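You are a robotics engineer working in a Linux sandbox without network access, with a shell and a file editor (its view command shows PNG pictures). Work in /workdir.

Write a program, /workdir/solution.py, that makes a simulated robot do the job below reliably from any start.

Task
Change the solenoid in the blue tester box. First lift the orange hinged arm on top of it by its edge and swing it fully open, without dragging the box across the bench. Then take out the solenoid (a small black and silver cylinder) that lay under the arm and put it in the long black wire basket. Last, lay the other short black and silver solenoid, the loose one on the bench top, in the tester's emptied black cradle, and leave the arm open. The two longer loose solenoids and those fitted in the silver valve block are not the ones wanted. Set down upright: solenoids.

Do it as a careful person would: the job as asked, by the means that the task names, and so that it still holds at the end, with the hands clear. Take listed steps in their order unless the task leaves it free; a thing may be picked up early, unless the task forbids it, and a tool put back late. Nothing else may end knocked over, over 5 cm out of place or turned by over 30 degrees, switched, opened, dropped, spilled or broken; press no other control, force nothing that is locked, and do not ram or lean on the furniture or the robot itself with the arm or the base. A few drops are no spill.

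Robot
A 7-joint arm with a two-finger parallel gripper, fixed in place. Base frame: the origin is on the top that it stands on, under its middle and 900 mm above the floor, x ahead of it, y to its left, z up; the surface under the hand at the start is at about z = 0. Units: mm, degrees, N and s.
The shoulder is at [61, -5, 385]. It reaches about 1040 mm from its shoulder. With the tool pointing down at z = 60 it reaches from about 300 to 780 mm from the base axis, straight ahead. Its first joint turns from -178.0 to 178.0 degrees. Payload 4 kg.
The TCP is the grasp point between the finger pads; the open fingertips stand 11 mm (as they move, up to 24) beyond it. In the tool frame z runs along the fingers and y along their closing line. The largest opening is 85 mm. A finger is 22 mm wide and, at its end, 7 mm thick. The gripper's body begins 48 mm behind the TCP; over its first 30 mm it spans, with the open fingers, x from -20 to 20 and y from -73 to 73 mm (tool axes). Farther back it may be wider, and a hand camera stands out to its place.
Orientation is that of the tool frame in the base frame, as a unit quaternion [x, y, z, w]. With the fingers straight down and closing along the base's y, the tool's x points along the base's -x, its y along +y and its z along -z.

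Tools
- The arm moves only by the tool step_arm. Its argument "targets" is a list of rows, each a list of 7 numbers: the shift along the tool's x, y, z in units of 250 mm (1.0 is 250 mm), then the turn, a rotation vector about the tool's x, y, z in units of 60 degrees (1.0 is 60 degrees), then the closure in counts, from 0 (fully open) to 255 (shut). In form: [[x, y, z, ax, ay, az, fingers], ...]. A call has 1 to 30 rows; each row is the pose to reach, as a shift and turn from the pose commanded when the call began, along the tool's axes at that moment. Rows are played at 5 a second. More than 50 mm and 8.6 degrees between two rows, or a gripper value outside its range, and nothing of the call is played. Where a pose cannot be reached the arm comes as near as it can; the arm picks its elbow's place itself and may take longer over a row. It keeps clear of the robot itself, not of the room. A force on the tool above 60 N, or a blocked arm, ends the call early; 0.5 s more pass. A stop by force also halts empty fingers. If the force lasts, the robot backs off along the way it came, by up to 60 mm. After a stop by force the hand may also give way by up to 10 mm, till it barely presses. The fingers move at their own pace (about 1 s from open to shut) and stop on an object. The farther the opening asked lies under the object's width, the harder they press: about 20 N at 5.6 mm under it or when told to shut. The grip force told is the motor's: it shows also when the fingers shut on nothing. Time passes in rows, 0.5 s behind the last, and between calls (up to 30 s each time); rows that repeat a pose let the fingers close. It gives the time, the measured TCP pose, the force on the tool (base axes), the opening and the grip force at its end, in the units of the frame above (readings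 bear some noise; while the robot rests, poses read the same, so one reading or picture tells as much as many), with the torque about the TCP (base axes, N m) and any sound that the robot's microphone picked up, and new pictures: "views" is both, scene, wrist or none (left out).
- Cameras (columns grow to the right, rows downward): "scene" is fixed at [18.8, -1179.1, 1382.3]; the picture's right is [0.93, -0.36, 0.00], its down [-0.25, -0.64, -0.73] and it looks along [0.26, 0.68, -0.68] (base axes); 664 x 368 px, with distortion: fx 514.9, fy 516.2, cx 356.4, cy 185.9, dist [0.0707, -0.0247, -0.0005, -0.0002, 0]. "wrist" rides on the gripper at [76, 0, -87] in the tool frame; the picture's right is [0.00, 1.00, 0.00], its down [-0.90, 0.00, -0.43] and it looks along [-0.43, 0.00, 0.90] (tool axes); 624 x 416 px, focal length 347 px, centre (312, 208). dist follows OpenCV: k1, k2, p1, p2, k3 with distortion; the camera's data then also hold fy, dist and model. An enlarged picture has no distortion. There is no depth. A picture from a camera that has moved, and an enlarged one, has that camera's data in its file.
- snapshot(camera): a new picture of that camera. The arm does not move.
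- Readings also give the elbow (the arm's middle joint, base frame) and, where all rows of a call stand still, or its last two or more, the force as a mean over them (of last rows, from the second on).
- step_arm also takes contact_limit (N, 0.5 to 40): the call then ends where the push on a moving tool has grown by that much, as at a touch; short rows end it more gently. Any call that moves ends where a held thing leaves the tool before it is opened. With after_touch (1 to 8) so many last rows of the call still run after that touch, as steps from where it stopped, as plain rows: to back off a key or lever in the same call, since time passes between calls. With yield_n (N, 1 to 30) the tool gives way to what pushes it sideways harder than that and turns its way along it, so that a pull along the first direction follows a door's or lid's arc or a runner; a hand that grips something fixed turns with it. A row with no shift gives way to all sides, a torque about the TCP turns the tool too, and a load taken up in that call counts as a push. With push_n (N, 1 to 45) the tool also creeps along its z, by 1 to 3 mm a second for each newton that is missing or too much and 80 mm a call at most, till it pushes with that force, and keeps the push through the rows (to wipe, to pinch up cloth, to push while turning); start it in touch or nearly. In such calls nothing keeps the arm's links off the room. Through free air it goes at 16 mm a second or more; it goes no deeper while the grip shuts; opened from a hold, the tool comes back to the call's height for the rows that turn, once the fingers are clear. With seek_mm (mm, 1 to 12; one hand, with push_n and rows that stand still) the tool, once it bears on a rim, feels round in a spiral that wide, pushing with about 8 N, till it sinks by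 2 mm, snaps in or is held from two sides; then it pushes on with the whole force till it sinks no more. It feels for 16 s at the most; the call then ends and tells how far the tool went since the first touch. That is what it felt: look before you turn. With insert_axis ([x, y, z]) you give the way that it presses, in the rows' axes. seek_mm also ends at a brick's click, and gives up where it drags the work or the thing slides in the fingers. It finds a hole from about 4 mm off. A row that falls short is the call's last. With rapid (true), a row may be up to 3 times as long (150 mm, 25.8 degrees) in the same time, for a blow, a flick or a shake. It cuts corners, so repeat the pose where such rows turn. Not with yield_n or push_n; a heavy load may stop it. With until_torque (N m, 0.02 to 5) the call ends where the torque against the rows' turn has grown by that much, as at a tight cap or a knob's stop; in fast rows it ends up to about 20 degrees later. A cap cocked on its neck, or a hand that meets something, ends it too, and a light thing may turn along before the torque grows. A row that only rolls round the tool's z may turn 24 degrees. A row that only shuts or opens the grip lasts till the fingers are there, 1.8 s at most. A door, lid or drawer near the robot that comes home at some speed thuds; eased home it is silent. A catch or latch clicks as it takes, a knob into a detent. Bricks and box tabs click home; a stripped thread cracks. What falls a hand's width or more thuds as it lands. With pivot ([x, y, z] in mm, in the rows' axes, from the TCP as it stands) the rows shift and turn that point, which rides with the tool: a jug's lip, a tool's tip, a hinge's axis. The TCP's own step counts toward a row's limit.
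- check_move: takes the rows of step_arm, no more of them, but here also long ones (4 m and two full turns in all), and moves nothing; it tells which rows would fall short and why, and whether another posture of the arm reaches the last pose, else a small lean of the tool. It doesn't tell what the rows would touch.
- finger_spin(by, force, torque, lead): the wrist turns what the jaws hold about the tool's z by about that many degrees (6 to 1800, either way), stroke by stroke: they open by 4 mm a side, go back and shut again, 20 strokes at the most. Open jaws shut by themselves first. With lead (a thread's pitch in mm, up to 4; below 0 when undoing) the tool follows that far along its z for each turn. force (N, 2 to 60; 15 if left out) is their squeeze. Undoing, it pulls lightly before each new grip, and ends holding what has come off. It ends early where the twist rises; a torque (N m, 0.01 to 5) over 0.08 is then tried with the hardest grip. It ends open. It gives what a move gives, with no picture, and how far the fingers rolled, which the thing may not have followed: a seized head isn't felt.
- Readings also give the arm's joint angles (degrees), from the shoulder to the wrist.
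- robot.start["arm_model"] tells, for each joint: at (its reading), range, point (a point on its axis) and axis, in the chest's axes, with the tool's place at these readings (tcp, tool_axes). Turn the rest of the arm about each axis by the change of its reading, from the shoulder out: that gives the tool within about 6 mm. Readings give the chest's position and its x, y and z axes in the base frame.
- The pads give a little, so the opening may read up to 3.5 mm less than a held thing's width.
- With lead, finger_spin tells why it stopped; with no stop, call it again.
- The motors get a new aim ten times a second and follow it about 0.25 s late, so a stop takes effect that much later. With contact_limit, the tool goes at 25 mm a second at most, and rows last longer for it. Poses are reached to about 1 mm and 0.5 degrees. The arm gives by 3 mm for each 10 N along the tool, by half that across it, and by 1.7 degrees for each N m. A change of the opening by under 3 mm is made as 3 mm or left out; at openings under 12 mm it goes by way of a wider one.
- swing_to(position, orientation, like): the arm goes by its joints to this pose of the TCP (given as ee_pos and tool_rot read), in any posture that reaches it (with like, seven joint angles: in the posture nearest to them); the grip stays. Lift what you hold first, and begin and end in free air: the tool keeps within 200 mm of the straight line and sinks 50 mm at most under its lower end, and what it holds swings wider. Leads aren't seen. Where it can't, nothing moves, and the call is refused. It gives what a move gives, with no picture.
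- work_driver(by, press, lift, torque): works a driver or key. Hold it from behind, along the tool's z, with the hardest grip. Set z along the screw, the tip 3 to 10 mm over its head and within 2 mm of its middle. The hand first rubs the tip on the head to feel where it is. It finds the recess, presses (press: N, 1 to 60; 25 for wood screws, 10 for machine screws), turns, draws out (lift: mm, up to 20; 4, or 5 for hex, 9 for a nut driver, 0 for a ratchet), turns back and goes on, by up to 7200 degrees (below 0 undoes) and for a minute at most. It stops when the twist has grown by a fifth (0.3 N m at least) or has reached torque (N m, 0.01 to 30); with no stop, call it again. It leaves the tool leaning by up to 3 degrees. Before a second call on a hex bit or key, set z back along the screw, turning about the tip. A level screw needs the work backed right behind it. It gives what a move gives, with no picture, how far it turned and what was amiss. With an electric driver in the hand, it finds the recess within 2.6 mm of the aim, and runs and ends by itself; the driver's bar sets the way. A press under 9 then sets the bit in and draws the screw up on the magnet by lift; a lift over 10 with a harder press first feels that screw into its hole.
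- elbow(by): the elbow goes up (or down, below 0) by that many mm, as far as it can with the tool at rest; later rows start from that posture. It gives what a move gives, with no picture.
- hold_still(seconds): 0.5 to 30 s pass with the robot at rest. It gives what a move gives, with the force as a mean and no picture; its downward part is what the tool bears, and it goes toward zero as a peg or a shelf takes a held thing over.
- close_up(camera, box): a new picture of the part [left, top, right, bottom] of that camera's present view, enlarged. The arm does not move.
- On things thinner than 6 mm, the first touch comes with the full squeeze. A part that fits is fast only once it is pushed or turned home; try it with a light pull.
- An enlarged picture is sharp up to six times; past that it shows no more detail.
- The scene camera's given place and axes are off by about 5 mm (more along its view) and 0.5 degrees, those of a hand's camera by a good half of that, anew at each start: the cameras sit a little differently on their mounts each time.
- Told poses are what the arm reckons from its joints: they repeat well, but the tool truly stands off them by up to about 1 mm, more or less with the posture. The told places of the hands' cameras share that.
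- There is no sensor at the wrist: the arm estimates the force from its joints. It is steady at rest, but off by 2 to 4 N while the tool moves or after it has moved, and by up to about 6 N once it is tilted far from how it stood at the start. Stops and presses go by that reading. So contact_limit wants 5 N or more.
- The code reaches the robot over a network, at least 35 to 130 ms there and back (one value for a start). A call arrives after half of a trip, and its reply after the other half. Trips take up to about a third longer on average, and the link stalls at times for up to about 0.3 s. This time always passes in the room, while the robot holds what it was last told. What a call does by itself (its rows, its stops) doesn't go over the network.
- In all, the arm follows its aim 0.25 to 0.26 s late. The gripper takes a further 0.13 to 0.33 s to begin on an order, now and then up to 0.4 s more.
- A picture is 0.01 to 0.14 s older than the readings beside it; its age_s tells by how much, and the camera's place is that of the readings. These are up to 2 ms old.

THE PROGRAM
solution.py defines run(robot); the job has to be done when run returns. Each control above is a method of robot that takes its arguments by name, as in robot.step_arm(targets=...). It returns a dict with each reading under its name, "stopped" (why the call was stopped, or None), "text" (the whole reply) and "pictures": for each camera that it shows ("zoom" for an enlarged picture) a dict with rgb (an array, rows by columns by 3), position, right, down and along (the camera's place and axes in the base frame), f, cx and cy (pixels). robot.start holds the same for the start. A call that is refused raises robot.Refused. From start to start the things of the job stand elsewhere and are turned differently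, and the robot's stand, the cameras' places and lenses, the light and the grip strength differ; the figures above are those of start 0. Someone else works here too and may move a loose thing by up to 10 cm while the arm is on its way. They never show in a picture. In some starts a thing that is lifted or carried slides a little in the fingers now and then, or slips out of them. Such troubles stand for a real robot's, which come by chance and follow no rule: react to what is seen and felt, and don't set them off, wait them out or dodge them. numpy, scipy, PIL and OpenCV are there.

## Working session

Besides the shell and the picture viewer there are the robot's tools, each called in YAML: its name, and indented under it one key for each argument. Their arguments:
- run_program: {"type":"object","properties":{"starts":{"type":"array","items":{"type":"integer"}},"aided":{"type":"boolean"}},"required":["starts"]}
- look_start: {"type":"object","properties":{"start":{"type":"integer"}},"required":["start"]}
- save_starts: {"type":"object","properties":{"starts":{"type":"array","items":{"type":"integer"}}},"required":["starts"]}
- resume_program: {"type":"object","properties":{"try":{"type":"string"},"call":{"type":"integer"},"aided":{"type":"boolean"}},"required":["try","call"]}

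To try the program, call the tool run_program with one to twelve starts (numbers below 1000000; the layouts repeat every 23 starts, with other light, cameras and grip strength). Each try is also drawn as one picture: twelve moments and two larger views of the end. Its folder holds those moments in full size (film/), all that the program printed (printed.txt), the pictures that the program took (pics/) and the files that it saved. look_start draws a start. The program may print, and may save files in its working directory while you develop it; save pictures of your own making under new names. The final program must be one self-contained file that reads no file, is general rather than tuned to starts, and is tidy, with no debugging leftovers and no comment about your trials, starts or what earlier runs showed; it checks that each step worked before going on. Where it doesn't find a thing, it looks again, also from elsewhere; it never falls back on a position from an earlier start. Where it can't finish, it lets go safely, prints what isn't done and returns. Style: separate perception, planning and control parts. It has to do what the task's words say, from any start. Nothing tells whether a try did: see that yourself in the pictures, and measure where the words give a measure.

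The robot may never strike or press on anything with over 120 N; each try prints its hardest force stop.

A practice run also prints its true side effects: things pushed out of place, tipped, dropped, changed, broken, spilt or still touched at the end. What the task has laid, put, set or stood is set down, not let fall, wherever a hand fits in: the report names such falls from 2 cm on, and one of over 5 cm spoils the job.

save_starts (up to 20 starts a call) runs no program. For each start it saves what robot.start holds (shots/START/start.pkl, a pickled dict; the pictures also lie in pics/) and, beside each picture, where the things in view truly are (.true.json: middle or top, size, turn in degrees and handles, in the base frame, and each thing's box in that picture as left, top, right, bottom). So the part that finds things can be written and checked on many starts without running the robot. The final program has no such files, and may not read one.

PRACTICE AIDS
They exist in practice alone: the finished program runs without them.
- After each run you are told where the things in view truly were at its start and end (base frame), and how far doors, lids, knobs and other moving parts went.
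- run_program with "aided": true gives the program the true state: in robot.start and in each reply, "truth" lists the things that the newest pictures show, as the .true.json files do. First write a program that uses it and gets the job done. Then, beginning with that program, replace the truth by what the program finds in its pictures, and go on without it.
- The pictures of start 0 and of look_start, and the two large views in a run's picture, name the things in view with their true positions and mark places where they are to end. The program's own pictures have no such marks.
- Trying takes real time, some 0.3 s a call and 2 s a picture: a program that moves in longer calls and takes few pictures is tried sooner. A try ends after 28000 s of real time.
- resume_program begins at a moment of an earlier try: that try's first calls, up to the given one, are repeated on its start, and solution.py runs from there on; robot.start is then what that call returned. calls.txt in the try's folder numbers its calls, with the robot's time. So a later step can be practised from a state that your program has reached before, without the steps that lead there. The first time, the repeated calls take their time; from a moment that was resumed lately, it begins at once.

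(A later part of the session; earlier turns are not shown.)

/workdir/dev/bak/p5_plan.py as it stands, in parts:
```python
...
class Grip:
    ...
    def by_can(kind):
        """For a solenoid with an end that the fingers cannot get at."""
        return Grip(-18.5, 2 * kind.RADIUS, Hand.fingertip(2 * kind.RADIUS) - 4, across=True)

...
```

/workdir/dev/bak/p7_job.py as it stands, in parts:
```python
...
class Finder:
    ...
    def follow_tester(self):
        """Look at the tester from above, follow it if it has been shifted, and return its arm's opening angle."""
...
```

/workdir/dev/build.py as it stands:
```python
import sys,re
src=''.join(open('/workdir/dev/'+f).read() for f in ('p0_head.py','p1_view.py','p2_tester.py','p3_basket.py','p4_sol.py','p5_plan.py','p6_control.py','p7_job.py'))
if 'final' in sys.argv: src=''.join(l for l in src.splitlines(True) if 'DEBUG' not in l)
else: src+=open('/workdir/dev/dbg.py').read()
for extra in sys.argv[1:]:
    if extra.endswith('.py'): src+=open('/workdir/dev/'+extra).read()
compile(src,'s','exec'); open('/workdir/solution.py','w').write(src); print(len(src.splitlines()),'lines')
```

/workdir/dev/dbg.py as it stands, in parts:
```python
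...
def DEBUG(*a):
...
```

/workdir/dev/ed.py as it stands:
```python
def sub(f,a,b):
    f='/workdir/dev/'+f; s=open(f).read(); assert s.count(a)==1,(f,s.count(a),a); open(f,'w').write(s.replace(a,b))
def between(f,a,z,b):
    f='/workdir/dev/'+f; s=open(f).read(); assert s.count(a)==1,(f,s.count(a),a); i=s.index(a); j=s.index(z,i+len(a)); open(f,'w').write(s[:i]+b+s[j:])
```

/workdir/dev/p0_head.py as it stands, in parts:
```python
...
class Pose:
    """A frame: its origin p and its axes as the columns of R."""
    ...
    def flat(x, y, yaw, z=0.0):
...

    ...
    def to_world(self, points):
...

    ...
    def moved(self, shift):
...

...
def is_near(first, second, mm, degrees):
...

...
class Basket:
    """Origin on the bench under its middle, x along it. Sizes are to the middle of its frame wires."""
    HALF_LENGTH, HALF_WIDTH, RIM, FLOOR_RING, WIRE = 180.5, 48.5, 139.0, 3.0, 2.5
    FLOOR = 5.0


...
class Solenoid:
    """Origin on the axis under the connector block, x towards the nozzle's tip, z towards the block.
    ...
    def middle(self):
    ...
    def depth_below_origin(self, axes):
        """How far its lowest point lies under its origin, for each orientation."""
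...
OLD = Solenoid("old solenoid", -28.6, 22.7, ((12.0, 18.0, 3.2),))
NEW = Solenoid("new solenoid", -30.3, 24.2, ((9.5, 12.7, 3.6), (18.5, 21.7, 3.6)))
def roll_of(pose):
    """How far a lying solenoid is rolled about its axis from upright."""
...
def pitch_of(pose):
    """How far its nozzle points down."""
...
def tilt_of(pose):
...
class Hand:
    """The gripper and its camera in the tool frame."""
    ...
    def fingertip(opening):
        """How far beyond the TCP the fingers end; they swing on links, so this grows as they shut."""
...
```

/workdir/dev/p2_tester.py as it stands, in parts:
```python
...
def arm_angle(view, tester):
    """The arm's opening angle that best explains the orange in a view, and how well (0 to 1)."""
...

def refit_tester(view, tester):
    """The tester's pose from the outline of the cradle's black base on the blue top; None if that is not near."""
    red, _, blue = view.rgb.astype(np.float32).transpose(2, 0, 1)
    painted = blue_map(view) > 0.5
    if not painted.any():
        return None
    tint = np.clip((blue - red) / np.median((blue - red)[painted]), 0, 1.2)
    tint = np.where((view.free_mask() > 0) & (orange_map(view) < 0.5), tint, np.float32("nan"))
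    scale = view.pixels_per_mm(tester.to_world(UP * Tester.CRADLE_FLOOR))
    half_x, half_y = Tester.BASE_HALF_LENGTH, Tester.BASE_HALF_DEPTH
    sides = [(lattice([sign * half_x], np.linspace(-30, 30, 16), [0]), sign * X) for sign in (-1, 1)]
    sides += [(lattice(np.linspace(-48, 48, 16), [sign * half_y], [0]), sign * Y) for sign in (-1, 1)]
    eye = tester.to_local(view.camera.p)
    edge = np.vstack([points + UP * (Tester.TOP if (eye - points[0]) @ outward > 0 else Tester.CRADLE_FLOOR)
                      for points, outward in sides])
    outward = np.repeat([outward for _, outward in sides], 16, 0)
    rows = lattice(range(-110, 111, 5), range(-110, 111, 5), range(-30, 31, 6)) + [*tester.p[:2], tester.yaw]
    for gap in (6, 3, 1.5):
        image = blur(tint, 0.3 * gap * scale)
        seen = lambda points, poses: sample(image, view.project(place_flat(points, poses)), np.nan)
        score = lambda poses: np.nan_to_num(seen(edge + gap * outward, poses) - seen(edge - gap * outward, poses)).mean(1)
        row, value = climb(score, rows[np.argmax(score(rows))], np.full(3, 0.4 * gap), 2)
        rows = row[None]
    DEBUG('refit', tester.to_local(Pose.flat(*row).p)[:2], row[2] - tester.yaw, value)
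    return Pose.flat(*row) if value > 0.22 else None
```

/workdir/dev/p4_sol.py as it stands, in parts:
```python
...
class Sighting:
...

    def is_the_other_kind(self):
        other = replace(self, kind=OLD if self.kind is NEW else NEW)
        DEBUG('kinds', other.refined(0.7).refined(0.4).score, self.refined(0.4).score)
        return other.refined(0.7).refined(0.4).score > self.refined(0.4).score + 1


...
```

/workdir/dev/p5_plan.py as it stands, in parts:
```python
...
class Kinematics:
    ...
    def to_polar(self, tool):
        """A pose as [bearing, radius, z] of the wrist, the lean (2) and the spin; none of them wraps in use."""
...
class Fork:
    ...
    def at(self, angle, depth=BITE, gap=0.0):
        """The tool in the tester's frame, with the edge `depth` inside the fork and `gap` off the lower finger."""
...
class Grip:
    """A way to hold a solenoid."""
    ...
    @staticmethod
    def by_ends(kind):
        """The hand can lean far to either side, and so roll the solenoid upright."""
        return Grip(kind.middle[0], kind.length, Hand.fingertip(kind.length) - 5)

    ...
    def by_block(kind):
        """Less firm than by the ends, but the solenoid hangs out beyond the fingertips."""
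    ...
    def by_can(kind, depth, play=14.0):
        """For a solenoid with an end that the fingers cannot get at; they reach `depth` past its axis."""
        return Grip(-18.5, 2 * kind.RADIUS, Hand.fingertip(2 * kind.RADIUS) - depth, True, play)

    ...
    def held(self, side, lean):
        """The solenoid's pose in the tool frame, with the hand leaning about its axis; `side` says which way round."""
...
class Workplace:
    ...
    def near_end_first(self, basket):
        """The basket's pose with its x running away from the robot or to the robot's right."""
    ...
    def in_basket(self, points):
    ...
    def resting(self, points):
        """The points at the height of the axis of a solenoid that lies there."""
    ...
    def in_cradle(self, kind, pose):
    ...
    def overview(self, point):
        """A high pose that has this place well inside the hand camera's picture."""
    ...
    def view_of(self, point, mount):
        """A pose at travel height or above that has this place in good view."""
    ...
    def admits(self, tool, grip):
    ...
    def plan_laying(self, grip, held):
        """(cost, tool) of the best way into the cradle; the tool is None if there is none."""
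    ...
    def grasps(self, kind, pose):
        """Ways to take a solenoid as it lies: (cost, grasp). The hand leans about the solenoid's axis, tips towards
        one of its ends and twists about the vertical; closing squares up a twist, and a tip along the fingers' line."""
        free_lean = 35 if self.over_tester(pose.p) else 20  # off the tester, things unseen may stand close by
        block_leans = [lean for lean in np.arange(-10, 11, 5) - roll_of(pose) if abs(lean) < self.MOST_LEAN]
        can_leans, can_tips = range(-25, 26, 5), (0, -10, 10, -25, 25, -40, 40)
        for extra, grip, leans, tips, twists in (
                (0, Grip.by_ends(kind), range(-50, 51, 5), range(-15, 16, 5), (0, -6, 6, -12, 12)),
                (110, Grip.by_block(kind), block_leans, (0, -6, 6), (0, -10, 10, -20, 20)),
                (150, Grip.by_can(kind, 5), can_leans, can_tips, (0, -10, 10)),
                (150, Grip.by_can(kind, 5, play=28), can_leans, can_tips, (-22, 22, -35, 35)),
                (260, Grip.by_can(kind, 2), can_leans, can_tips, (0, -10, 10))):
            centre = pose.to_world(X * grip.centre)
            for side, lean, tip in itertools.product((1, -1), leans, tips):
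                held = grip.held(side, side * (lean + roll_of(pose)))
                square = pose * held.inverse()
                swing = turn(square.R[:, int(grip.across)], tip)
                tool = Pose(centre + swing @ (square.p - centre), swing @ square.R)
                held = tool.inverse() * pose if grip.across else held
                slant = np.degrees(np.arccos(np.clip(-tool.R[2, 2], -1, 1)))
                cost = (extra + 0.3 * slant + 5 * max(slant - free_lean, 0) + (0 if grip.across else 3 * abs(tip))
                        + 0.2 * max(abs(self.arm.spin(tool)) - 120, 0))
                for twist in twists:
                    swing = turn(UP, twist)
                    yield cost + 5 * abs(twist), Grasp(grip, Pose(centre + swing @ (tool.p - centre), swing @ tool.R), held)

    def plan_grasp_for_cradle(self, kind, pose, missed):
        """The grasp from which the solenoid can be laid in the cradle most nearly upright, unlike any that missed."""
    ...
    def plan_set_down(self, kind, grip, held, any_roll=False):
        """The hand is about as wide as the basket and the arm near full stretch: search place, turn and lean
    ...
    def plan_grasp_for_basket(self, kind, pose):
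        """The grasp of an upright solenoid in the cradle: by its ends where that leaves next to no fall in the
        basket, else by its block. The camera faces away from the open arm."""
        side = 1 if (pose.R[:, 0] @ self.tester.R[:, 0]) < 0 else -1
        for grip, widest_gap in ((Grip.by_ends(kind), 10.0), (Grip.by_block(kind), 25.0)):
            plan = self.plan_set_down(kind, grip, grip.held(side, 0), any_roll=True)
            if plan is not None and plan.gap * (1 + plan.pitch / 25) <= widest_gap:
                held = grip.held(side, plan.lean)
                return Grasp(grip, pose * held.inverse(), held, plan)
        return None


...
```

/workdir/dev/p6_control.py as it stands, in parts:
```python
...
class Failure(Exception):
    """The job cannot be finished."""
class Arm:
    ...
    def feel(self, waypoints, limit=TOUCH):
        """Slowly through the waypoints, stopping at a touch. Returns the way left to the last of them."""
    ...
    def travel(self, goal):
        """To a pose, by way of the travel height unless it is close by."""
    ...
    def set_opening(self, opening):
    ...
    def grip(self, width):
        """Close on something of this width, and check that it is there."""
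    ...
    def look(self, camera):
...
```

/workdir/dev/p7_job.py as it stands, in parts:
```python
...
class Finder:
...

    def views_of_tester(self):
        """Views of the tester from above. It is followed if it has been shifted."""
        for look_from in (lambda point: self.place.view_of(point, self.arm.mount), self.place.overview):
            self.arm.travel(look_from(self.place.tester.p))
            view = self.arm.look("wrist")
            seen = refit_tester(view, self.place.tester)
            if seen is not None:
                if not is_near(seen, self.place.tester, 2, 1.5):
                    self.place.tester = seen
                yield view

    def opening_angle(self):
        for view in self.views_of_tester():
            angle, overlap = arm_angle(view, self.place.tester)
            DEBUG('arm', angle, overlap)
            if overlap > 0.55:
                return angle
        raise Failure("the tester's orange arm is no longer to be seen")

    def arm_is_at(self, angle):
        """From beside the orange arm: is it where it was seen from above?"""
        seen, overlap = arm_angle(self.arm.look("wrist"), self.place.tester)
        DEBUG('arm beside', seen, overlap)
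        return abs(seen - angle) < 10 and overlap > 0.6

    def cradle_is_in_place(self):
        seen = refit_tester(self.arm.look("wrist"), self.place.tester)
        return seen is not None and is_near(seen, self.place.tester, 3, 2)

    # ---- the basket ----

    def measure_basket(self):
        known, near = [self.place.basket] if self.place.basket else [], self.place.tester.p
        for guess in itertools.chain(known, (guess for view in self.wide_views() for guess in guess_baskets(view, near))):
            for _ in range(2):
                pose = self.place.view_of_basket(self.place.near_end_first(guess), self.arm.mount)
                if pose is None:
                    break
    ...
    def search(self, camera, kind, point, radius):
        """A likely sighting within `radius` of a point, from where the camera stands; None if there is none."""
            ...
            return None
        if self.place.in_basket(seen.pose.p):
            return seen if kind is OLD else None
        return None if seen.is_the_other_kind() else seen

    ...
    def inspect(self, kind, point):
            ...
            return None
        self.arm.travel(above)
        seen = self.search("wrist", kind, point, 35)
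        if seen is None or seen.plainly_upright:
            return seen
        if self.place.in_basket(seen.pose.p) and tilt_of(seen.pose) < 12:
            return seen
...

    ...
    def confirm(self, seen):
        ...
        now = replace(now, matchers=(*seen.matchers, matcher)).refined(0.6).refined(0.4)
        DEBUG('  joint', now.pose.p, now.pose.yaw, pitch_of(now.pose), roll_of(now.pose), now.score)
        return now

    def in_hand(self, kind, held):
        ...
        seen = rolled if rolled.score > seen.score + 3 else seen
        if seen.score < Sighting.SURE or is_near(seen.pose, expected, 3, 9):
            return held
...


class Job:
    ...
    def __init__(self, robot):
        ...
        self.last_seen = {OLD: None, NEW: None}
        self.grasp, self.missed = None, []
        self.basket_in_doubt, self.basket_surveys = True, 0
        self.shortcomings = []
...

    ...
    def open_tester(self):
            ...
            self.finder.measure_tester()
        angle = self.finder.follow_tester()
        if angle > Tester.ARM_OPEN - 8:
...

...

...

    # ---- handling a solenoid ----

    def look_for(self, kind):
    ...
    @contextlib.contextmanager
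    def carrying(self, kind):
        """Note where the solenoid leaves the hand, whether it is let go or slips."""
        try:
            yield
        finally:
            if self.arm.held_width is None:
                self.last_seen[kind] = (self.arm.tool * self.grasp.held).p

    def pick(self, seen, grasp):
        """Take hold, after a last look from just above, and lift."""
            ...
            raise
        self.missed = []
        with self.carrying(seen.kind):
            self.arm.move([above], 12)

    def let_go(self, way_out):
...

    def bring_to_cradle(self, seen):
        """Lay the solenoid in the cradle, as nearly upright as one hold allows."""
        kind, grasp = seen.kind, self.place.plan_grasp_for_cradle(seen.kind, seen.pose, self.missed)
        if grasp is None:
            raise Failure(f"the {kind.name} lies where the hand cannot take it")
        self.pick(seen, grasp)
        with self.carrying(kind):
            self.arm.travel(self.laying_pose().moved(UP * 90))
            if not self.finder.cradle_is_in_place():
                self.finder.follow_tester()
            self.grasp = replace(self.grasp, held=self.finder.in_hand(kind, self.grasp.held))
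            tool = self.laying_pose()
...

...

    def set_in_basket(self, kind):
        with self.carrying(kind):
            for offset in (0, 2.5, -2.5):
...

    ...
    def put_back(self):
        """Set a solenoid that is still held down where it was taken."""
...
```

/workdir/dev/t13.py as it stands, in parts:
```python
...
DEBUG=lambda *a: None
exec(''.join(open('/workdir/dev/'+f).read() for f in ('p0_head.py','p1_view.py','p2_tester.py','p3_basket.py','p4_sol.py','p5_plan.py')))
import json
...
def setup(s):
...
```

```bash
cd /workdir/dev; python - <<'E'
from ed import *
between('p7_job.py','    def views_of_tester(self):','    def arm_is_at','''    def views_of_tester(self):
        for pose in (self.place.view_of(self.place.tester.p, self.arm.mount), self.place.overview(self.place.tester.p)):
            self.arm.travel(pose)
            yield self.arm.look("wrist")

    def opening_angle(self):
        """Of the orange arm, seen from above. The tester is followed if it has been shifted."""
        for view in self.views_of_tester():
            tester = refit_tester(view, self.place.tester, half_hidden=True) or self.place.tester
            angle, overlap = arm_angle(view, tester)
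            DEBUG('arm', angle, overlap)
            if overlap > 0.55:
                self.place.tester = tester
                return angle
        raise Failure("the tester's orange arm is no longer to be seen")

''')
between('p7_job.py','    def cradle_is_in_place(self):','    # ---- the basket','''    def follow_cradle(self):
        """Take up any shift of the open tester, seen from where the hand is or, if that hides it, from above."""
        for view in itertools.chain([self.arm.look("wrist")], self.views_of_tester()):
            tester = refit_tester(view, self.place.tester)
            if tester is not None:
                self.place.tester = tester
                return
        raise Failure("the tester's cradle is no longer to be seen")

''')
sub('p7_job.py','angle = self.finder.follow_tester()','angle = self.finder.opening_angle()')
sub('p7_job.py','''            if not self.finder.cradle_is_in_place():
                self.finder.follow_tester()
''','''            self.finder.follow_cradle()
''')
sub('p2_tester.py','''def refit_tester(view, tester):
    """The tester's pose from the outline of the cradle's black base on the blue top; None if that is not near."""''','''def refit_tester(view, tester, half_hidden=False):
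    """The tester's pose from the outline of the cradle's black base on the blue top; None if that is not near.

    The given pose, which is more exact, stands unless the tester has been shifted."""''')
sub('p2_tester.py','''    return Pose.flat(*row) if value > 0.22 else None
''','''    if value < (0.22 if half_hidden else 0.4):
        return None
    return tester if is_near(Pose.flat(*row), tester, 2, 1.5) else Pose.flat(*row)
''')
sub('p4_sol.py','''    def is_the_other_kind(self):''','''    def settled_on(self, floor):
        """Moved onto the floor along the last line of sight, where it lies that close to it."""
        gap = self.pose.p[2] - self.kind.depth_below_origin(self.pose.R) - floor
        ray = self.pose.p - self.matchers[-1].view.camera.p
        return replace(self, pose=self.pose.moved(-ray * gap / ray[2])) if -4 < gap < 2.5 else self

    def is_the_other_kind(self):''')
sub('p7_job.py','''        DEBUG('  joint', now.pose.p, now.pose.yaw, pitch_of(now.pose), roll_of(now.pose), now.score)
        return now
''','''        DEBUG('  joint', now.pose.p, now.pose.yaw, pitch_of(now.pose), roll_of(now.pose), now.score)
        return now.settled_on(self.place.resting(now.pose.to_world(seen.kind.middle))[2] - Solenoid.RADIUS)
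''')
sub('p0_head.py',"    FLOOR = 5.0\n","    FLOOR = 4.5\n")
# fallen solenoids are taken up and set down
sub('p7_job.py','''        self.grasp, self.missed = None, []
''','''        self.grasp, self.missed, self.fallen = None, [], False
''')
between('p7_job.py','''        if self.place.in_basket(seen.pose.p):
            if upright:''','    # ---- handling','''        if not self.place.in_basket(seen.pose.p):
            self.bring_to_cradle(seen)
        elif upright and not self.fallen:
            return True
        elif len(self.missed) > 1 or self.place.plan_grasp_for_cradle(OLD, seen.pose, self.missed) is None:
            self.shortcomings.append("set the old solenoid down upright (it fell into the basket, out of the hand's reach)")
            return True
        elif upright:
            self.set_down_afresh(seen)
        else:
            self.bring_to_cradle(seen)
        return False

    def fit_new(self):
        seen = self.look_for(NEW)
        if tilt_of(seen.pose) >= self.UPRIGHT or not self.place.in_cradle(NEW, seen.pose):
            self.bring_to_cradle(seen)
        elif self.fallen:
            self.set_down_afresh(seen)
        else:
            return True
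        return False

''')
sub('p7_job.py','''        """Note where the solenoid leaves the hand, whether it is let go or slips."""
        try:
            yield
        finally:''','''        """Note where the solenoid leaves the hand, and whether it is let go or slips."""
        self.fallen = False
        try:
            yield
        except Dropped:
            self.fallen = True
            raise
        finally:''')
sub('p7_job.py','''    def bring_to_cradle(self, seen):
        """Lay the solenoid in the cradle, as nearly upright as one hold allows."""
        kind, grasp = seen.kind, self.place.plan_grasp_for_cradle(seen.kind, seen.pose, self.missed)
        if grasp is None:
            raise Failure(f"the {kind.name} lies where the hand cannot take it")
        self.pick(seen, grasp)
        with self.carrying(kind):''','''    def take(self, seen):
        grasp = self.place.plan_grasp_for_cradle(seen.kind, seen.pose, self.missed)
        if grasp is None:
            raise Failure(f"the {seen.kind.name} lies where the hand cannot take it")
        self.pick(seen, grasp)

    def set_down_afresh(self, seen):
        """For a solenoid that has fallen into its place."""
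        self.take(seen)
        self.put_back()

    def bring_to_cradle(self, seen):
        """Lay the solenoid in the cradle, as nearly upright as one hold allows."""
        kind = seen.kind
        self.take(seen)
        with self.carrying(kind):''')
sub('p7_job.py','''        """Note where the solenoid leaves the hand, and whether it is let go or slips."""''','''        """Note where the solenoid leaves the hand, and whether it is let go or slips."""''')
sub('p7_job.py','''    def carrying(self, kind):''','''    def carrying(self):''')
sub('p7_job.py','''                self.last_seen[kind] = (self.arm.tool * self.grasp.held).p''','''                self.last_seen[self.taken] = (self.arm.tool * self.grasp.held).p''')
sub('p7_job.py','''        self.missed = []
        with self.carrying(seen.kind):''','''        self.taken, self.missed = seen.kind, []
        with self.carrying():''')
sub('p7_job.py','''        self.grasp, self.missed, self.fallen = None, [], False
''','''        self.taken, self.grasp, self.missed, self.fallen = None, None, [], False
''')
sub('p7_job.py','''        self.take(seen)
        with self.carrying(kind):''','''        self.take(seen)
        with self.carrying():''')
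sub('p7_job.py','''    def set_in_basket(self, kind):
        with self.carrying(kind):''','''    def set_in_basket(self, kind):
        with self.carrying():''')
sub('p7_job.py','''            self.arm.travel(above)
            self.arm.feel([self.grasp.tool])
            self.let_go(above)
''','''            with self.carrying():
                self.arm.travel(above)
                self.arm.feel([self.grasp.tool])
                self.arm.set_opening(self.grasp.grip.opening)
            self.let_go(above)
''')
E
python build.py
```

```text
1927 lines
```

run_program:
  starts: [7,1,2,4,8,13]
  aided: true

```text
start 7: the program ran to its end; ended at 166 s after 83 calls; force stops 0; side effects: none; picture: runs/016_start7/film.png
truly, at the start (base frame, mm): probe arm middle [562.0, 109.0, 115.0], turned to 0.1 degrees (shut -9.0, open 106.0); spare solenoid middle [550.0, 86.0, 94.0], turned -45.0 degrees; mesh basket top [890.0, -99.0, 5.0], turned -25.0 degrees; lock-up solenoid middle [173.0, -226.0, 16.0], turned 136.0 degrees; tester cradle top [544.0, 92.0, 79.0], turned -45.0 degrees; solenoid tester middle [544.0, 92.0, 60.0], turned -45.0 degrees; tester on key middle [516.0, 7.0, 35.0], slid to -0.0 (shut 0.0, open 2.0); test key middle [544.0, -22.0, 35.0], slid to -0.0 (shut 0.0, open 2.0); solenoid tester plug middle [723.0, 328.0, 200.0], turned -45.0 degrees; servo cover middle [375.0, -49.0, 6.0], turned -45.0 degrees; steel parts dish middle [474.0, -134.0, 21.0], turned -45.0 degrees; solenoid tester cord middle [664.0, 264.0, 38.0]; funnel middle [276.0, 50.0, 63.0], turned -45.0 degrees; bath lid middle [311.0, 396.0, 205.0], turned -45.0 degrees
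truly, at the end (base frame, mm): probe arm middle [600.0, 147.0, 152.0], turned to 106.0 degrees (shut -9.0, open 106.0); spare solenoid middle [805.0, -88.0, 19.0], turned -24.0 degrees; mesh basket top [890.0, -99.0, 5.0], turned -25.0 degrees; lock-up solenoid middle [544.0, 92.0, 95.0], turned 135.0 degrees; tester cradle top [544.0, 92.0, 79.0], turned -45.0 degrees; solenoid tester middle [544.0, 92.0, 60.0], turned -45.0 degrees; tester on key middle [516.0, 7.0, 35.0], slid to -0.0 (shut 0.0, open 2.0); test key middle [544.0, -22.0, 35.0], slid to -0.0 (shut 0.0, open 2.0); solenoid tester plug middle [723.0, 328.0, 200.0], turned -45.0 degrees; solenoid tester cord middle [664.0, 264.0, 38.0]; servo cover middle [375.0, -49.0, 6.0], turned -45.0 degrees; steel parts dish middle [474.0, -134.0, 21.0], turned -45.0 degrees; bath heat key middle [315.0, 259.0, 45.0], slid to -0.0 (shut 0.0, open 2.0); funnel middle [276.0, 50.0, 63.0], turned -45.0 degrees; bath lid middle [311.0, 396.0, 205.0], turned -45.0 degrees; bath start key middle [287.0, 287.0, 45.0], slid to -0.0 (shut 0.0, open 2.0)
truly, parts that move: probe arm turns from -9 (shut) to 106 (open) degrees: 0.1 at the start, 0.1 to 106 on the way, 106 at the end; tester on key slides from 0 (shut) to 2 (open) mm: -0 at the start, -0 to -0 on the way, -0 at the end; test key slides from 0 (shut) to 2 (open) mm: -0 at the start, -0 to -0 on the way, -0 at the end; bath heat key slides from 0 (shut) to 2 (open) mm: -0 at the start, -0 to -0 on the way, -0 at the end; bath start key slides from 0 (shut) to 2 (open) mm: -0 at the start, -0 to -0 on the way, -0 at the end
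Done: the old solenoid is in the basket, the new one in the cradle, and the orange arm is open.

start 1: the program ran to its end; ended at 249 s after 122 calls; force stops 0; side effects: none; picture: runs/016_start1/film.png
truly, at the start (base frame, mm): probe arm middle [526.0, 74.0, 115.0], turned to 0.1 degrees (shut -9.0, open 106.0); spare solenoid middle [515.0, 51.0, 94.0], turned -45.0 degrees; mesh basket top [868.0, -75.0, 5.0], turned -57.0 degrees; lock-up solenoid middle [219.0, -417.0, 16.0], turned -57.0 degrees; tester cradle top [509.0, 57.0, 79.0], turned -45.0 degrees; solenoid tester middle [509.0, 57.0, 60.0], turned -45.0 degrees; steel parts dish middle [438.0, -170.0, 21.0], turned -45.0 degrees; test key middle [509.0, -57.0, 35.0], slid to -0.0 (shut 0.0, open 2.0); tester on key middle [480.0, -29.0, 35.0], slid to -0.0 (shut 0.0, open 2.0); servo cover middle [339.0, -85.0, 6.0], turned -45.0 degrees; spacer sleeve middle [659.0, -364.0, 4.0], turned -45.0 degrees; valve body bolt middle [708.0, -300.0, 4.0], turned 175.0 degrees; valve body bolt middle [703.0, -314.0, 4.0], turned 178.0 degrees; valve body bolt middle [700.0, -334.0, 4.0], turned -156.0 degrees; valve body bolt middle [701.0, -346.0, 4.0], turned 176.0 degrees
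truly, at the end (base frame, mm): probe arm middle [564.0, 112.0, 152.0], turned to 106.0 degrees (shut -9.0, open 106.0); spare solenoid middle [809.0, -11.0, 20.0], turned -56.0 degrees; lock-up solenoid middle [509.0, 56.0, 95.0], turned -42.0 degrees; tester cradle top [509.0, 57.0, 79.0], turned -45.0 degrees; solenoid tester middle [509.0, 57.0, 60.0], turned -45.0 degrees; tester on key middle [480.0, -29.0, 35.0], slid to -0.0 (shut 0.0, open 2.0); test key middle [509.0, -57.0, 35.0], slid to -0.0 (shut 0.0, open 2.0); solenoid tester plug middle [688.0, 292.0, 200.0], turned -45.0 degrees; solenoid tester cord middle [628.0, 229.0, 38.0]; servo cover middle [339.0, -85.0, 6.0], turned -45.0 degrees; steel parts dish middle [438.0, -170.0, 21.0], turned -45.0 degrees; bath heat key middle [280.0, 224.0, 45.0], slid to -0.0 (shut 0.0, open 2.0); funnel middle [240.0, 14.0, 63.0], turned -45.0 degrees; bath lid middle [276.0, 361.0, 205.0], turned -45.0 degrees; ultrasonic bath plug middle [490.0, 490.0, 270.0], turned -45.0 degrees
truly, parts that move: probe arm turns from -9 (shut) to 106 (open) degrees: 0.1 at the start, 0.1 to 106 on the way, 106 at the end; test key slides from 0 (shut) to 2 (open) mm: -0 at the start, -0 to -0 on the way, -0 at the end; tester on key slides from 0 (shut) to 2 (open) mm: -0 at the start, -0 to -0 on the way, -0 at the end; pliers handle turns from 0 (shut) to 24 (open) degrees: -0 at the start, -0 to -0 on the way, -0 at the end; bath heat key slides from 0 (shut) to 2 (open) mm: -0 at the start, -0 to -0 on the way, -0 at the end
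Trying again: the new solenoid is no longer where it was.
Done: the old solenoid is in the basket, the new one in the cradle, and the orange arm is open.

start 2: the program ran to its end; ended at 165 s after 84 calls; force stops 0; side effects: none; picture: runs/016_start2/film.png
truly, at the start (base frame, mm): probe arm middle [526.0, 74.0, 115.0], turned to 0.1 degrees (shut -9.0, open 106.0); spare solenoid middle [515.0, 51.0, 94.0], turned -45.0 degrees; mesh basket top [920.0, -75.0, 5.0], turned -38.0 degrees; lock-up solenoid middle [302.0, -225.0, 16.0], turned 80.0 degrees; tester cradle top [509.0, 57.0, 79.0], turned -45.0 degrees; solenoid tester middle [509.0, 57.0, 60.0], turned -45.0 degrees; test key middle [509.0, -57.0, 35.0], slid to -0.0 (shut 0.0, open 2.0); tester on key middle [480.0, -29.0, 35.0], slid to -0.0 (shut 0.0, open 2.0); solenoid tester plug middle [688.0, 292.0, 200.0], turned -45.0 degrees; steel parts dish middle [438.0, -170.0, 21.0], turned -45.0 degrees; solenoid tester cord middle [628.0, 229.0, 38.0]; servo cover middle [339.0, -85.0, 6.0], turned -45.0 degrees; funnel middle [240.0, 14.0, 63.0], turned -45.0 degrees
truly, at the end (base frame, mm): probe arm middle [564.0, 112.0, 152.0], turned to 106.0 degrees (shut -9.0, open 106.0); spare solenoid middle [854.0, -41.0, 19.0], turned -42.0 degrees; mesh basket top [920.0, -75.0, 5.0], turned -38.0 degrees; lock-up solenoid middle [511.0, 57.0, 95.0], turned -45.0 degrees; tester cradle top [509.0, 57.0, 79.0], turned -45.0 degrees; solenoid tester middle [509.0, 57.0, 60.0], turned -45.0 degrees; tester on key middle [480.0, -29.0, 35.0], slid to -0.0 (shut 0.0, open 2.0); test key middle [509.0, -57.0, 35.0], slid to -0.0 (shut 0.0, open 2.0); solenoid tester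 plug middle [688.0, 292.0, 200.0], turned -45.0 degrees; solenoid tester cord middle [628.0, 229.0, 38.0]; servo cover middle [339.0, -85.0, 6.0], turned -45.0 degrees; steel parts dish middle [438.0, -170.0, 21.0], turned -45.0 degrees; bath heat key middle [280.0, 224.0, 45.0], slid to -0.0 (shut 0.0, open 2.0); funnel middle [240.0, 14.0, 63.0], turned -45.0 degrees; bath lid middle [276.0, 361.0, 205.0], turned -45.0 degrees; bath start key middle [252.0, 252.0, 45.0], slid to -0.0 (shut 0.0, open 2.0)
truly, parts that move: probe arm turns from -9 (shut) to 106 (open) degrees: 0.1 at the start, 0.1 to 106 on the way, 106 at the end; test key slides from 0 (shut) to 2 (open) mm: -0 at the start, -0 to -0 on the way, -0 at the end; tester on key slides from 0 (shut) to 2 (open) mm: -0 at the start, -0 to -0 on the way, -0 at the end; bath heat key slides from 0 (shut) to 2 (open) mm: -0 at the start, -0 to -0 on the way, -0 at the end; bath start key slides from 0 (shut) to 2 (open) mm: -0 at the start, -0 to -0 on the way, -0 at the end
Done: the old solenoid is in the basket, the new one in the cradle, and the orange arm is open.

start 4: the program ran to its end; ended at 172 s after 85 calls; force stops 0; side effects: none; picture: runs/016_start4/film.png
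truly, at the start (base frame, mm): probe arm middle [597.0, 74.0, 115.0], turned to 0.1 degrees (shut -9.0, open 106.0); spare solenoid middle [586.0, 51.0, 94.0], turned -45.0 degrees; mesh basket top [916.0, -106.0, 5.0], turned -30.0 degrees; lock-up solenoid middle [294.0, -270.0, 16.0], turned -81.0 degrees; tester cradle top [580.0, 57.0, 79.0], turned -45.0 degrees; solenoid tester middle [580.0, 57.0, 60.0], turned -45.0 degrees; tester on key middle [551.0, -29.0, 35.0], slid to -0.0 (shut 0.0, open 2.0); test key middle [579.0, -57.0, 35.0], slid to -0.0 (shut 0.0, open 2.0); steel parts dish middle [509.0, -170.0, 21.0], turned -45.0 degrees
truly, at the end (base frame, mm): probe arm middle [635.0, 112.0, 152.0], turned to 106.0 degrees (shut -9.0, open 106.0); spare solenoid middle [843.0, -80.0, 19.0], turned -35.0 degrees; mesh basket top [916.0, -106.0, 5.0], turned -30.0 degrees; lock-up solenoid middle [581.0, 57.0, 95.0], turned -45.0 degrees; tester cradle top [580.0, 57.0, 79.0], turned -45.0 degrees; solenoid tester middle [580.0, 57.0, 60.0], turned -45.0 degrees; tester on key middle [551.0, -29.0, 35.0], slid to -0.0 (shut 0.0, open 2.0); test key middle [579.0, -57.0, 35.0], slid to -0.0 (shut 0.0, open 2.0); solenoid tester plug middle [759.0, 292.0, 200.0], turned -45.0 degrees; solenoid tester cord middle [699.0, 229.0, 38.0]; servo cover middle [410.0, -85.0, 6.0], turned -45.0 degrees; steel parts dish middle [509.0, -170.0, 21.0], turned -45.0 degrees; bath heat key middle [351.0, 224.0, 45.0], slid to -0.0 (shut 0.0, open 2.0); funnel middle [311.0, 14.0, 63.0], turned -45.0 degrees; bath lid middle [346.0, 361.0, 205.0], turned -45.0 degrees; mesh basket middle [916.0, -106.0, 72.0], turned -30.0 degrees
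truly, parts that move: probe arm turns from -9 (shut) to 106 (open) degrees: 0.1 at the start, 0.1 to 106 on the way, 106 at the end; tester on key slides from 0 (shut) to 2 (open) mm: -0 at the start, -0 to -0 on the way, -0 at the end; test key slides from 0 (shut) to 2 (open) mm: -0 at the start, -0 to -0 on the way, -0 at the end; bath heat key slides from 0 (shut) to 2 (open) mm: -0 at the start, -0 to -0 on the way, -0 at the end
Done: the old solenoid is in the basket, the new one in the cradle, and the orange arm is open.

start 8: the program ran to its end; ended at 167 s after 86 calls; force stops 0; side effects: none; picture: runs/016_start8/film.png
truly, at the start (base frame, mm): probe arm middle [526.0, 74.0, 115.0], turned to 0.1 degrees (shut -9.0, open 106.0); spare solenoid middle [515.0, 51.0, 94.0], turned -45.0 degrees; mesh basket top [969.0, -99.0, 5.0], turned -46.0 degrees; lock-up solenoid middle [216.0, -212.0, 16.0], turned -36.0 degrees; tester cradle top [509.0, 57.0, 79.0], turned -45.0 degrees; solenoid tester middle [509.0, 57.0, 60.0], turned -45.0 degrees; bath lid middle [276.0, 361.0, 205.0], turned -45.0 degrees; ultrasonic bath plug middle [490.0, 490.0, 270.0], turned -45.0 degrees; ultrasonic bath middle [276.0, 361.0, 93.0], turned -45.0 degrees; bath start key middle [252.0, 252.0, 45.0], slid to -0.0 (shut 0.0, open 2.0); bath heat key middle [280.0, 224.0, 45.0], slid to -0.0 (shut 0.0, open 2.0); ultrasonic bath cord middle [447.0, 474.0, 68.0]; solenoid tester plug middle [688.0, 292.0, 200.0], turned -45.0 degrees
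truly, at the end (base frame, mm): probe arm middle [564.0, 112.0, 152.0], turned to 106.0 degrees (shut -9.0, open 106.0); spare solenoid middle [933.0, -53.0, 19.0], turned -54.0 degrees; mesh basket top [969.0, -99.0, 5.0], turned -46.0 degrees; lock-up solenoid middle [510.0, 58.0, 95.0], turned -45.0 degrees; tester cradle top [509.0, 57.0, 79.0], turned -45.0 degrees; solenoid tester middle [509.0, 57.0, 60.0], turned -45.0 degrees; tester on key middle [480.0, -29.0, 35.0], slid to -0.0 (shut 0.0, open 2.0); test key middle [509.0, -57.0, 35.0], slid to -0.0 (shut 0.0, open 2.0); solenoid tester cord middle [629.0, 228.0, 38.0]; servo cover middle [339.0, -85.0, 6.0], turned -45.0 degrees; steel parts dish middle [438.0, -170.0, 21.0], turned -45.0 degrees; bath heat key middle [280.0, 224.0, 45.0], slid to -0.0 (shut 0.0, open 2.0); funnel middle [240.0, 14.0, 63.0], turned -45.0 degrees; bath lid middle [276.0, 361.0, 205.0], turned -45.0 degrees; bath start key middle [252.0, 252.0, 45.0], slid to -0.0 (shut 0.0, open 2.0); ultrasonic bath plug middle [490.0, 490.0, 270.0], turned -45.0 degrees
truly, parts that move: probe arm turns from -9 (shut) to 106 (open) degrees: 0.1 at the start, 0.1 to 106 on the way, 106 at the end; bath start key slides from 0 (shut) to 2 (open) mm: -0 at the start, -0 to -0 on the way, -0 at the end; bath heat key slides from 0 (shut) to 2 (open) mm: -0 at the start, -0 to -0 on the way, -0 at the end; tester on key slides from 0 (shut) to 2 (open) mm: -0 at the start, -0 to -0 on the way, -0 at the end; test key slides from 0 (shut) to 2 (open) mm: -0 at the start, -0 to -0 on the way, -0 at the end
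Done: the old solenoid is in the basket, the new one in the cradle, and the orange arm is open.

start 13: the program ran to its end; ended at 158 s after 79 calls; force stops 0; side effects: none; picture: runs/016_start13/film.png
truly, at the start (base frame, mm): probe arm middle [562.0, 39.0, 115.0], turned to 0.1 degrees (shut -9.0, open 106.0); spare solenoid middle [550.0, 15.0, 94.0], turned -45.0 degrees; mesh basket top [914.0, -174.0, 5.0], turned -30.0 degrees; lock-up solenoid middle [202.0, -391.0, 16.0], turned 91.0 degrees; tester cradle top [544.0, 21.0, 79.0], turned -45.0 degrees; solenoid tester middle [544.0, 21.0, 60.0], turned -45.0 degrees; steel parts dish middle [474.0, -205.0, 21.0], turned -45.0 degrees; servo cover middle [375.0, -120.0, 6.0], turned -45.0 degrees
truly, at the end (base frame, mm): probe arm middle [600.0, 77.0, 152.0], turned to 106.0 degrees (shut -9.0, open 106.0); spare solenoid middle [857.0, -161.0, 19.0], turned -32.0 degrees; mesh basket top [914.0, -174.0, 5.0], turned -30.0 degrees; lock-up solenoid middle [545.0, 23.0, 95.0], turned -45.0 degrees; tester cradle top [544.0, 21.0, 79.0], turned -45.0 degrees; solenoid tester middle [544.0, 21.0, 60.0], turned -45.0 degrees; tester on key middle [516.0, -64.0, 35.0], slid to -0.0 (shut 0.0, open 2.0); test key middle [544.0, -92.0, 35.0], slid to -0.0 (shut 0.0, open 2.0); solenoid tester plug middle [723.0, 257.0, 200.0], turned -45.0 degrees; solenoid tester cord middle [664.0, 193.0, 38.0]; servo cover middle [375.0, -120.0, 6.0], turned -45.0 degrees; steel parts dish middle [474.0, -205.0, 21.0], turned -45.0 degrees; bath heat key middle [315.0, 188.0, 45.0], slid to -0.0 (shut 0.0, open 2.0); funnel middle [276.0, -21.0, 63.0], turned -45.0 degrees; bath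 lid middle [311.0, 325.0, 205.0], turned -45.0 degrees
truly, parts that move: probe arm turns from -9 (shut) to 106 (open) degrees: 0.1 at the start, 0.1 to 106 on the way, 106 at the end; tester on key slides from 0 (shut) to 2 (open) mm: -0 at the start, -0 to -0 on the way, -0 at the end; test key slides from 0 (shut) to 2 (open) mm: -0 at the start, -0 to -0 on the way, -0 at the end; bath heat key slides from 0 (shut) to 2 (open) mm: -0 at the start, -0 to -0 on the way, -0 at the end
Done: the old solenoid is in the basket, the new one in the cradle, and the orange arm is open.
```

```bash
cd /workdir; cat > dev/s.sh <<'E'
#!/bin/bash
# brief log of runs
for d in /workdir/runs/$1*; do echo "== $(basename $d)"; grep -E "${2:-^(  joint|in hand|cradle short|basket short|SETBACK|stop|lag|short|sides|set-down|grip )}" $d/debug.txt | cut -c1-120; done
E
chmod +x dev/s.sh; dev/s.sh 016
```

```text
== 016_start1
set-down 51.3 [-85.6 -13.5 -0.8 -0.4 4.6] 7.52 8.30
  joint [517.2 50.0 89.7] -44.5 -0.33 -0.10 50.1
grip 51.3 31.6
in hand [-0.9 1.6 -1.5] [-0.7 -2.0 -1.6] 44.3 rolled 0.64 45.6
basket short 0.68 7.52 [-0.5 1.4 -0.3]
SETBACK the new solenoid is no longer where it was
sides 2 [303.6 -408.7 11.2] -53.7 -0.75 -87.5 50.1
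  joint [303.4 -408.7 11.1] -53.6 -0.70 -89.2 49.0
grip 54.0 34.3
in hand [-0.7 2.4 -0.1] [5.9 0.1 -2.9] 42.8 rolled 5.89 42.7
cradle short 0.35 -20.0 [-0.3 3.6 -1.0]
sides 2 [513.2 57.4 90.8] -44.8 -1.07 -30.1 53.1
  joint [513.0 57.6 90.8] -44.9 -0.98 -30.4 54.1
grip 54.0 34.1
in hand [-0.1 2.9 -1.8] [-1.1 -1.2 -2.3] 41.1 rolled 2.22 43.6
cradle short 0.86 -0.00 [1.0 2.3 1.1]
== 016_start13
set-down 51.3 [-60.2 -15.3 -0.4 -16.8 -2.3] 4.13 14.8
  joint [553.2 14.7 90.6] -45.4 -0.31 0.43 49.1
grip 50.8 20.6
in hand [-0.6 1.5 -0.8] [0.2 -0.3 0.0] 42.9 rolled 0.91 42.9
basket short 0.64 4.13 [0.6 0.7 3.0]
  joint [202.3 -387.7 10.8] 91.0 -0.11 0.01 54.8
grip 53.9 22.2
in hand [-0.4 1.5 -0.9] [0.2 0.3 0.1] 48.9 rolled 0.60 49.3
cradle short 0.61 0.00 [0.7 -0.9 2.1]
== 016_start2
set-down 51.3 [-76.4 -11.5 -3.9 -15.4 0.5] 5.99 17.8
  joint [517.4 49.1 90.2] -44.9 -0.61 -0.53 53.5
grip 50.8 36.1
in hand [-0.3 0.4 -1.9] [0.2 -0.1 0.8] 46.1 rolled 0.83 46.2
basket short 0.47 5.99 [-1.7 0.8 -3.7]
  joint [302.9 -221.9 11.6] 80.5 -0.29 0.24 61.9
grip 53.9 36.4
in hand [-0.3 1.4 -1.2] [0.4 -0.2 0.2] 51.1 rolled 0.75 51.1
cradle short 2.33 0.00 [-1.1 1.0 0.5]
== 016_start4
set-down 51.3 [-74.0 -11.0 -2.9 -13.0 0.5] 4.20 12.6
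  joint [588.9 47.8 90.3] -44.6 -0.74 -0.07 49.3
grip 50.7 32.5
in hand [-0.4 2.3 -2.1] [-0.9 2.2 1.0] 39.4 rolled 2.51 39.6
set-down 51.3 [-80.2 -13.3 -5.4 -12.5 0.2] 2.64 9.90
in hand [0.6 0.4 -0.9] [0.2 -0.9 -0.3] 41.6 rolled 0.64 41.7
basket short 0.54 2.64 [2.4 1.4 0.5]
  joint [295.5 -275.4 10.4] -81.5 -0.10 0.03 56.6
grip 54.1 35.3
in hand [0.8 1.0 -2.3] [-0.1 -1.0 -0.7] 43.9 rolled 0.33 44.5
cradle short 1.00 0.00 [1.0 2.0 2.5]
== 016_start7
set-down 51.3 [-75.1 -19.3 0.2 -7.3 -4.4] 1.05 4.47
  joint [551.0 83.5 91.3] -44.8 -0.42 0.13 52.6
grip 50.7 40.0
in hand [-0.7 2.3 -7.1] [-0.5 -2.0 -1.2] 46.8 rolled 2.60 47.0
set-down 51.3 [-81.6 -25.1 2.1 -5.7 -3.7] 0.00 2.53
in hand [-0.6 0.2 -0.9] [-0.0 2.5 1.5] 47.6 rolled 3.13 48.4
basket short 0.35 0.00 [-1.0 0.2 -1.8]
  joint [169.6 -224.2 12.0] 136.1 -0.68 -0.47 49.2
grip 54.0 39.6
in hand [0.6 -1.2 -1.4] [0.5 0.9 -0.4] 47.6 rolled 1.18 47.7
cradle short 1.39 -0.00 [0.3 0.0 2.6]
== 016_start8
set-down 51.3 [-77.5 15.0 -9.6 -15.3 21.2] 25.6 59.4
set-down 10.0 [-72.4 16.8 -0.4 -20.2 14.8] 0.42 9.28
  joint [516.5 47.6 91.7] -45.0 -0.35 -0.32 53.7
grip 10.0 31.6
in hand [1.1 1.4 -2.7] [0.1 -1.1 -1.9] 35.7 rolled 0.63 36.1
set-down 10.0 [-60.2 10.1 -7.0 -21.4 15.4] 0.00 9.50
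in hand [-0.0 -0.4 1.5] [1.7 1.0 1.7] 34.8 rolled 3.04 34.9
basket short 0.59 0.00 [0.2 -2.4 0.9]
  joint [217.3 -215.7 12.5] -35.3 0.27 -0.67 55.5
grip 54.0 29.4
in hand [0.5 2.3 -1.1] [0.7 0.7 0.1] 48.2 rolled 1.31 48.2
cradle short 1.25 -0.00 [3.1 -2.3 -0.4]
```

```bash
cd /workdir/dev; python - <<'E'
from ed import *
sub('p5_plan.py','''    def by_ends(kind):
        """The hand can lean far to either side, and so roll the solenoid upright."""
        return Grip(kind.middle[0], kind.length, Hand.fingertip(kind.length) - 5)''','''    def by_ends(kind, depth):
        """The hand can lean far to either side, and so roll the solenoid upright. The fingers reach `depth` past its axis."""
        return Grip(kind.middle[0], kind.length, Hand.fingertip(kind.length) - depth)''')
sub('p5_plan.py','''        """For a solenoid with an end that the fingers cannot get at; they reach `depth` past its axis."""''','''        """For a solenoid with an end that the fingers cannot get at."""''')
sub('p5_plan.py','''        can_leans, can_tips = range(-25, 26, 5), (0, -10, 10, -25, 25, -40, 40)
''','''        end_leans, can_leans, can_tips = range(-50, 51, 5), range(-25, 26, 5), (0, -10, 10, -25, 25, -40, 40)
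''')
sub('p5_plan.py','''                (0, Grip.by_ends(kind), range(-50, 51, 5), range(-15, 16, 5), (0, -6, 6, -12, 12)),
''','''                (0, Grip.by_ends(kind, 9), end_leans, (0,), (0,)),
                (8, Grip.by_ends(kind, 7), end_leans, (0,), (0,)),
                (16, Grip.by_ends(kind, 5), end_leans, range(-15, 16, 5), (0, -6, 6, -12, 12)),
''')
sub('p5_plan.py','''        for grip, widest_gap in ((Grip.by_ends(kind), 10.0), (Grip.by_block(kind), 25.0)):''','''        for grip, widest_gap in ((Grip.by_ends(kind, 8), 5.0), (Grip.by_ends(kind, 5), 10.0), (Grip.by_block(kind), 25.0)):''')
sub('p7_job.py','is_near(seen.pose, expected, 3, 9)','is_near(seen.pose, expected, 3.5, 9)')
E
cat > t38.py <<'E'
from t13 import *
import t13
for s in range(int(sys.argv[1]),23,2):
    K,W,T,mount=setup(s); W.basket=W.near_end_first(W.basket); t0=time.time()
    O=W.tester*Pose.flat(11,0,0,91); r=[]
    for grip in (Grip.by_ends(OLD,8),Grip.by_ends(OLD,5),Grip.by_block(OLD)):
        p=W.plan_set_down(OLD,grip,grip.held(-1,0),any_roll=True); r.append(p and (round(p.gap,1),round(p.pitch),round(p.lean)))
    g=W.plan_grasp_for_basket(OLD,O)
    L=T['lock-up solenoid']; N=Pose.flat(*L['centre'][:2],L['yaw'],12); h=W.plan_grasp_for_cradle(NEW,N,[]); c,lay=W.plan_laying(h.grip,h.held)
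    print(s,str(r).replace('np.float64',''),W.admits(g.tool,g.grip),'new depth',round(Hand.fingertip(h.grip.width)-h.grip.hold),K.to_polar(h.tool)[3:].round(),round(c),round(time.time()-t0))
E
export OMP_NUM_THREADS=1 OPENBLAS_NUM_THREADS=1; (python t38.py 0 > o1.txt &  python t38.py 1 > o2.txt; wait); sort -n o1.txt o2.txt
```

```text
0 [((4.0), 0, -8), ((1.2), 0, -8), ((0.0), 0, 0)] True new depth 9 [-4.  9. 23.] 8 3
1 [((10.2), 1, 4), ((7.6), 0, 5), ((0.0), 0, 5)] True new depth 9 [  0.  -0. -78.] 0 3
2 [((12.0), 9, 6), ((6.0), 15, 1), ((0.0), 2, 16)] True new depth 9 [-5.  9. 29.] 3 3
3 [((16.8), 14, 12), ((14.6), 14, 16), ((0.0), 12, 14)] True new depth 9 [  3.   4. -33.] 1 4
4 [((6.7), 12, 0), ((4.0), 14, -1), ((0.0), 5, 9)] True new depth 9 [  -4.    3. -126.] 1 3
5 [((9.7), 0, 4), ((6.0), 3, 2), ((0.0), 0, 4)] True new depth 9 [  -8.    6. -123.] 3 3
6 [((31.5), 0, 27), ((29.0), 0, 28), ((5.2), 2, 24)] True new depth 9 [10. -0. 88.] 3 3
7 [((4.7), 7, -4), ((1.1), 9, -6), ((0.0), 0, 4)] True new depth 7 [ 12.   9. -55.] 10 3
8 [((31.0), 11, 24), ((23.8), 16, 20), ((0.0), 24, 14)] True new depth 7 [ 13.   8. -57.] 5 4
9 [((9.2), 10, 2), ((3.6), 13, 0), ((0.0), 3, 13)] True new depth 9 [   0.   -0. -104.] 0 3
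10 [((6.3), 0, -2), ((3.7), 0, -2), ((0.0), 0, 0)] True new depth 9 [-2.  5. 18.] 1 3
11 [((13.4), 0, 9), ((10.6), 1, 9), ((0.0), 0, 11)] True new depth 9 [  0.  -0. -61.] 0 4
12 [((6.4), 0, -2), ((3.7), 0, -2), ((0.0), 0, 0)] True new depth 7 [-0. 15.  1.] 10 3
13 [((7.6), 15, 0), ((5.2), 15, 0), ((0.0), 7, 9)] True new depth 9 [ 0. -0. 71.] 0 3
14 [((16.6), 0, 13), ((13.1), 0, 12), ((0.0), 0, 14)] True new depth 9 [ 0. -0. 46.] 0 4
15 [((12.8), 0, 8), ((9.8), 0, 8), ((0.0), 0, 9)] True new depth 9 [  2.  10. -11.] 3 3
16 [((15.3), 0, 10), ((12.1), 0, 11), ((0.0), 0, 11)] True new depth 9 [  0.  -0. -44.] 0 4
17 [((30.0), 12, 23), ((23.3), 16, 19), ((0.0), 24, 14)] True new depth 9 [  9.   4. 115.] 3 4
18 [((17.1), 18, 16), ((15.0), 18, 15), ((0.0), 15, 12)] True new depth 9 [ 0. -0. 27.] 5 5
19 [((23.3), 0, 18), ((20.0), 1, 18), ((0.1), 0, 17)] True new depth 9 [ 0. -0. -8.] 0 4
20 [((5.0), 0, -5), ((1.7), 0, -7), ((0.0), 0, 0)] True new depth 9 [ 4. -4. 45.] 1 3
21 [((7.7), 0, 0), ((4.1), 2, -1), ((0.0), 0, 0)] True new depth 9 [ 2. -5. 18.] 1 4
22 [((7.6), 13, 0), ((4.6), 13, 1), ((0.0), 3, 14)] True new depth 9 [  7.   7. 132.] 3 3
```

```bash
cd /workdir/dev; python build.py
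```

```text
1929 lines
```

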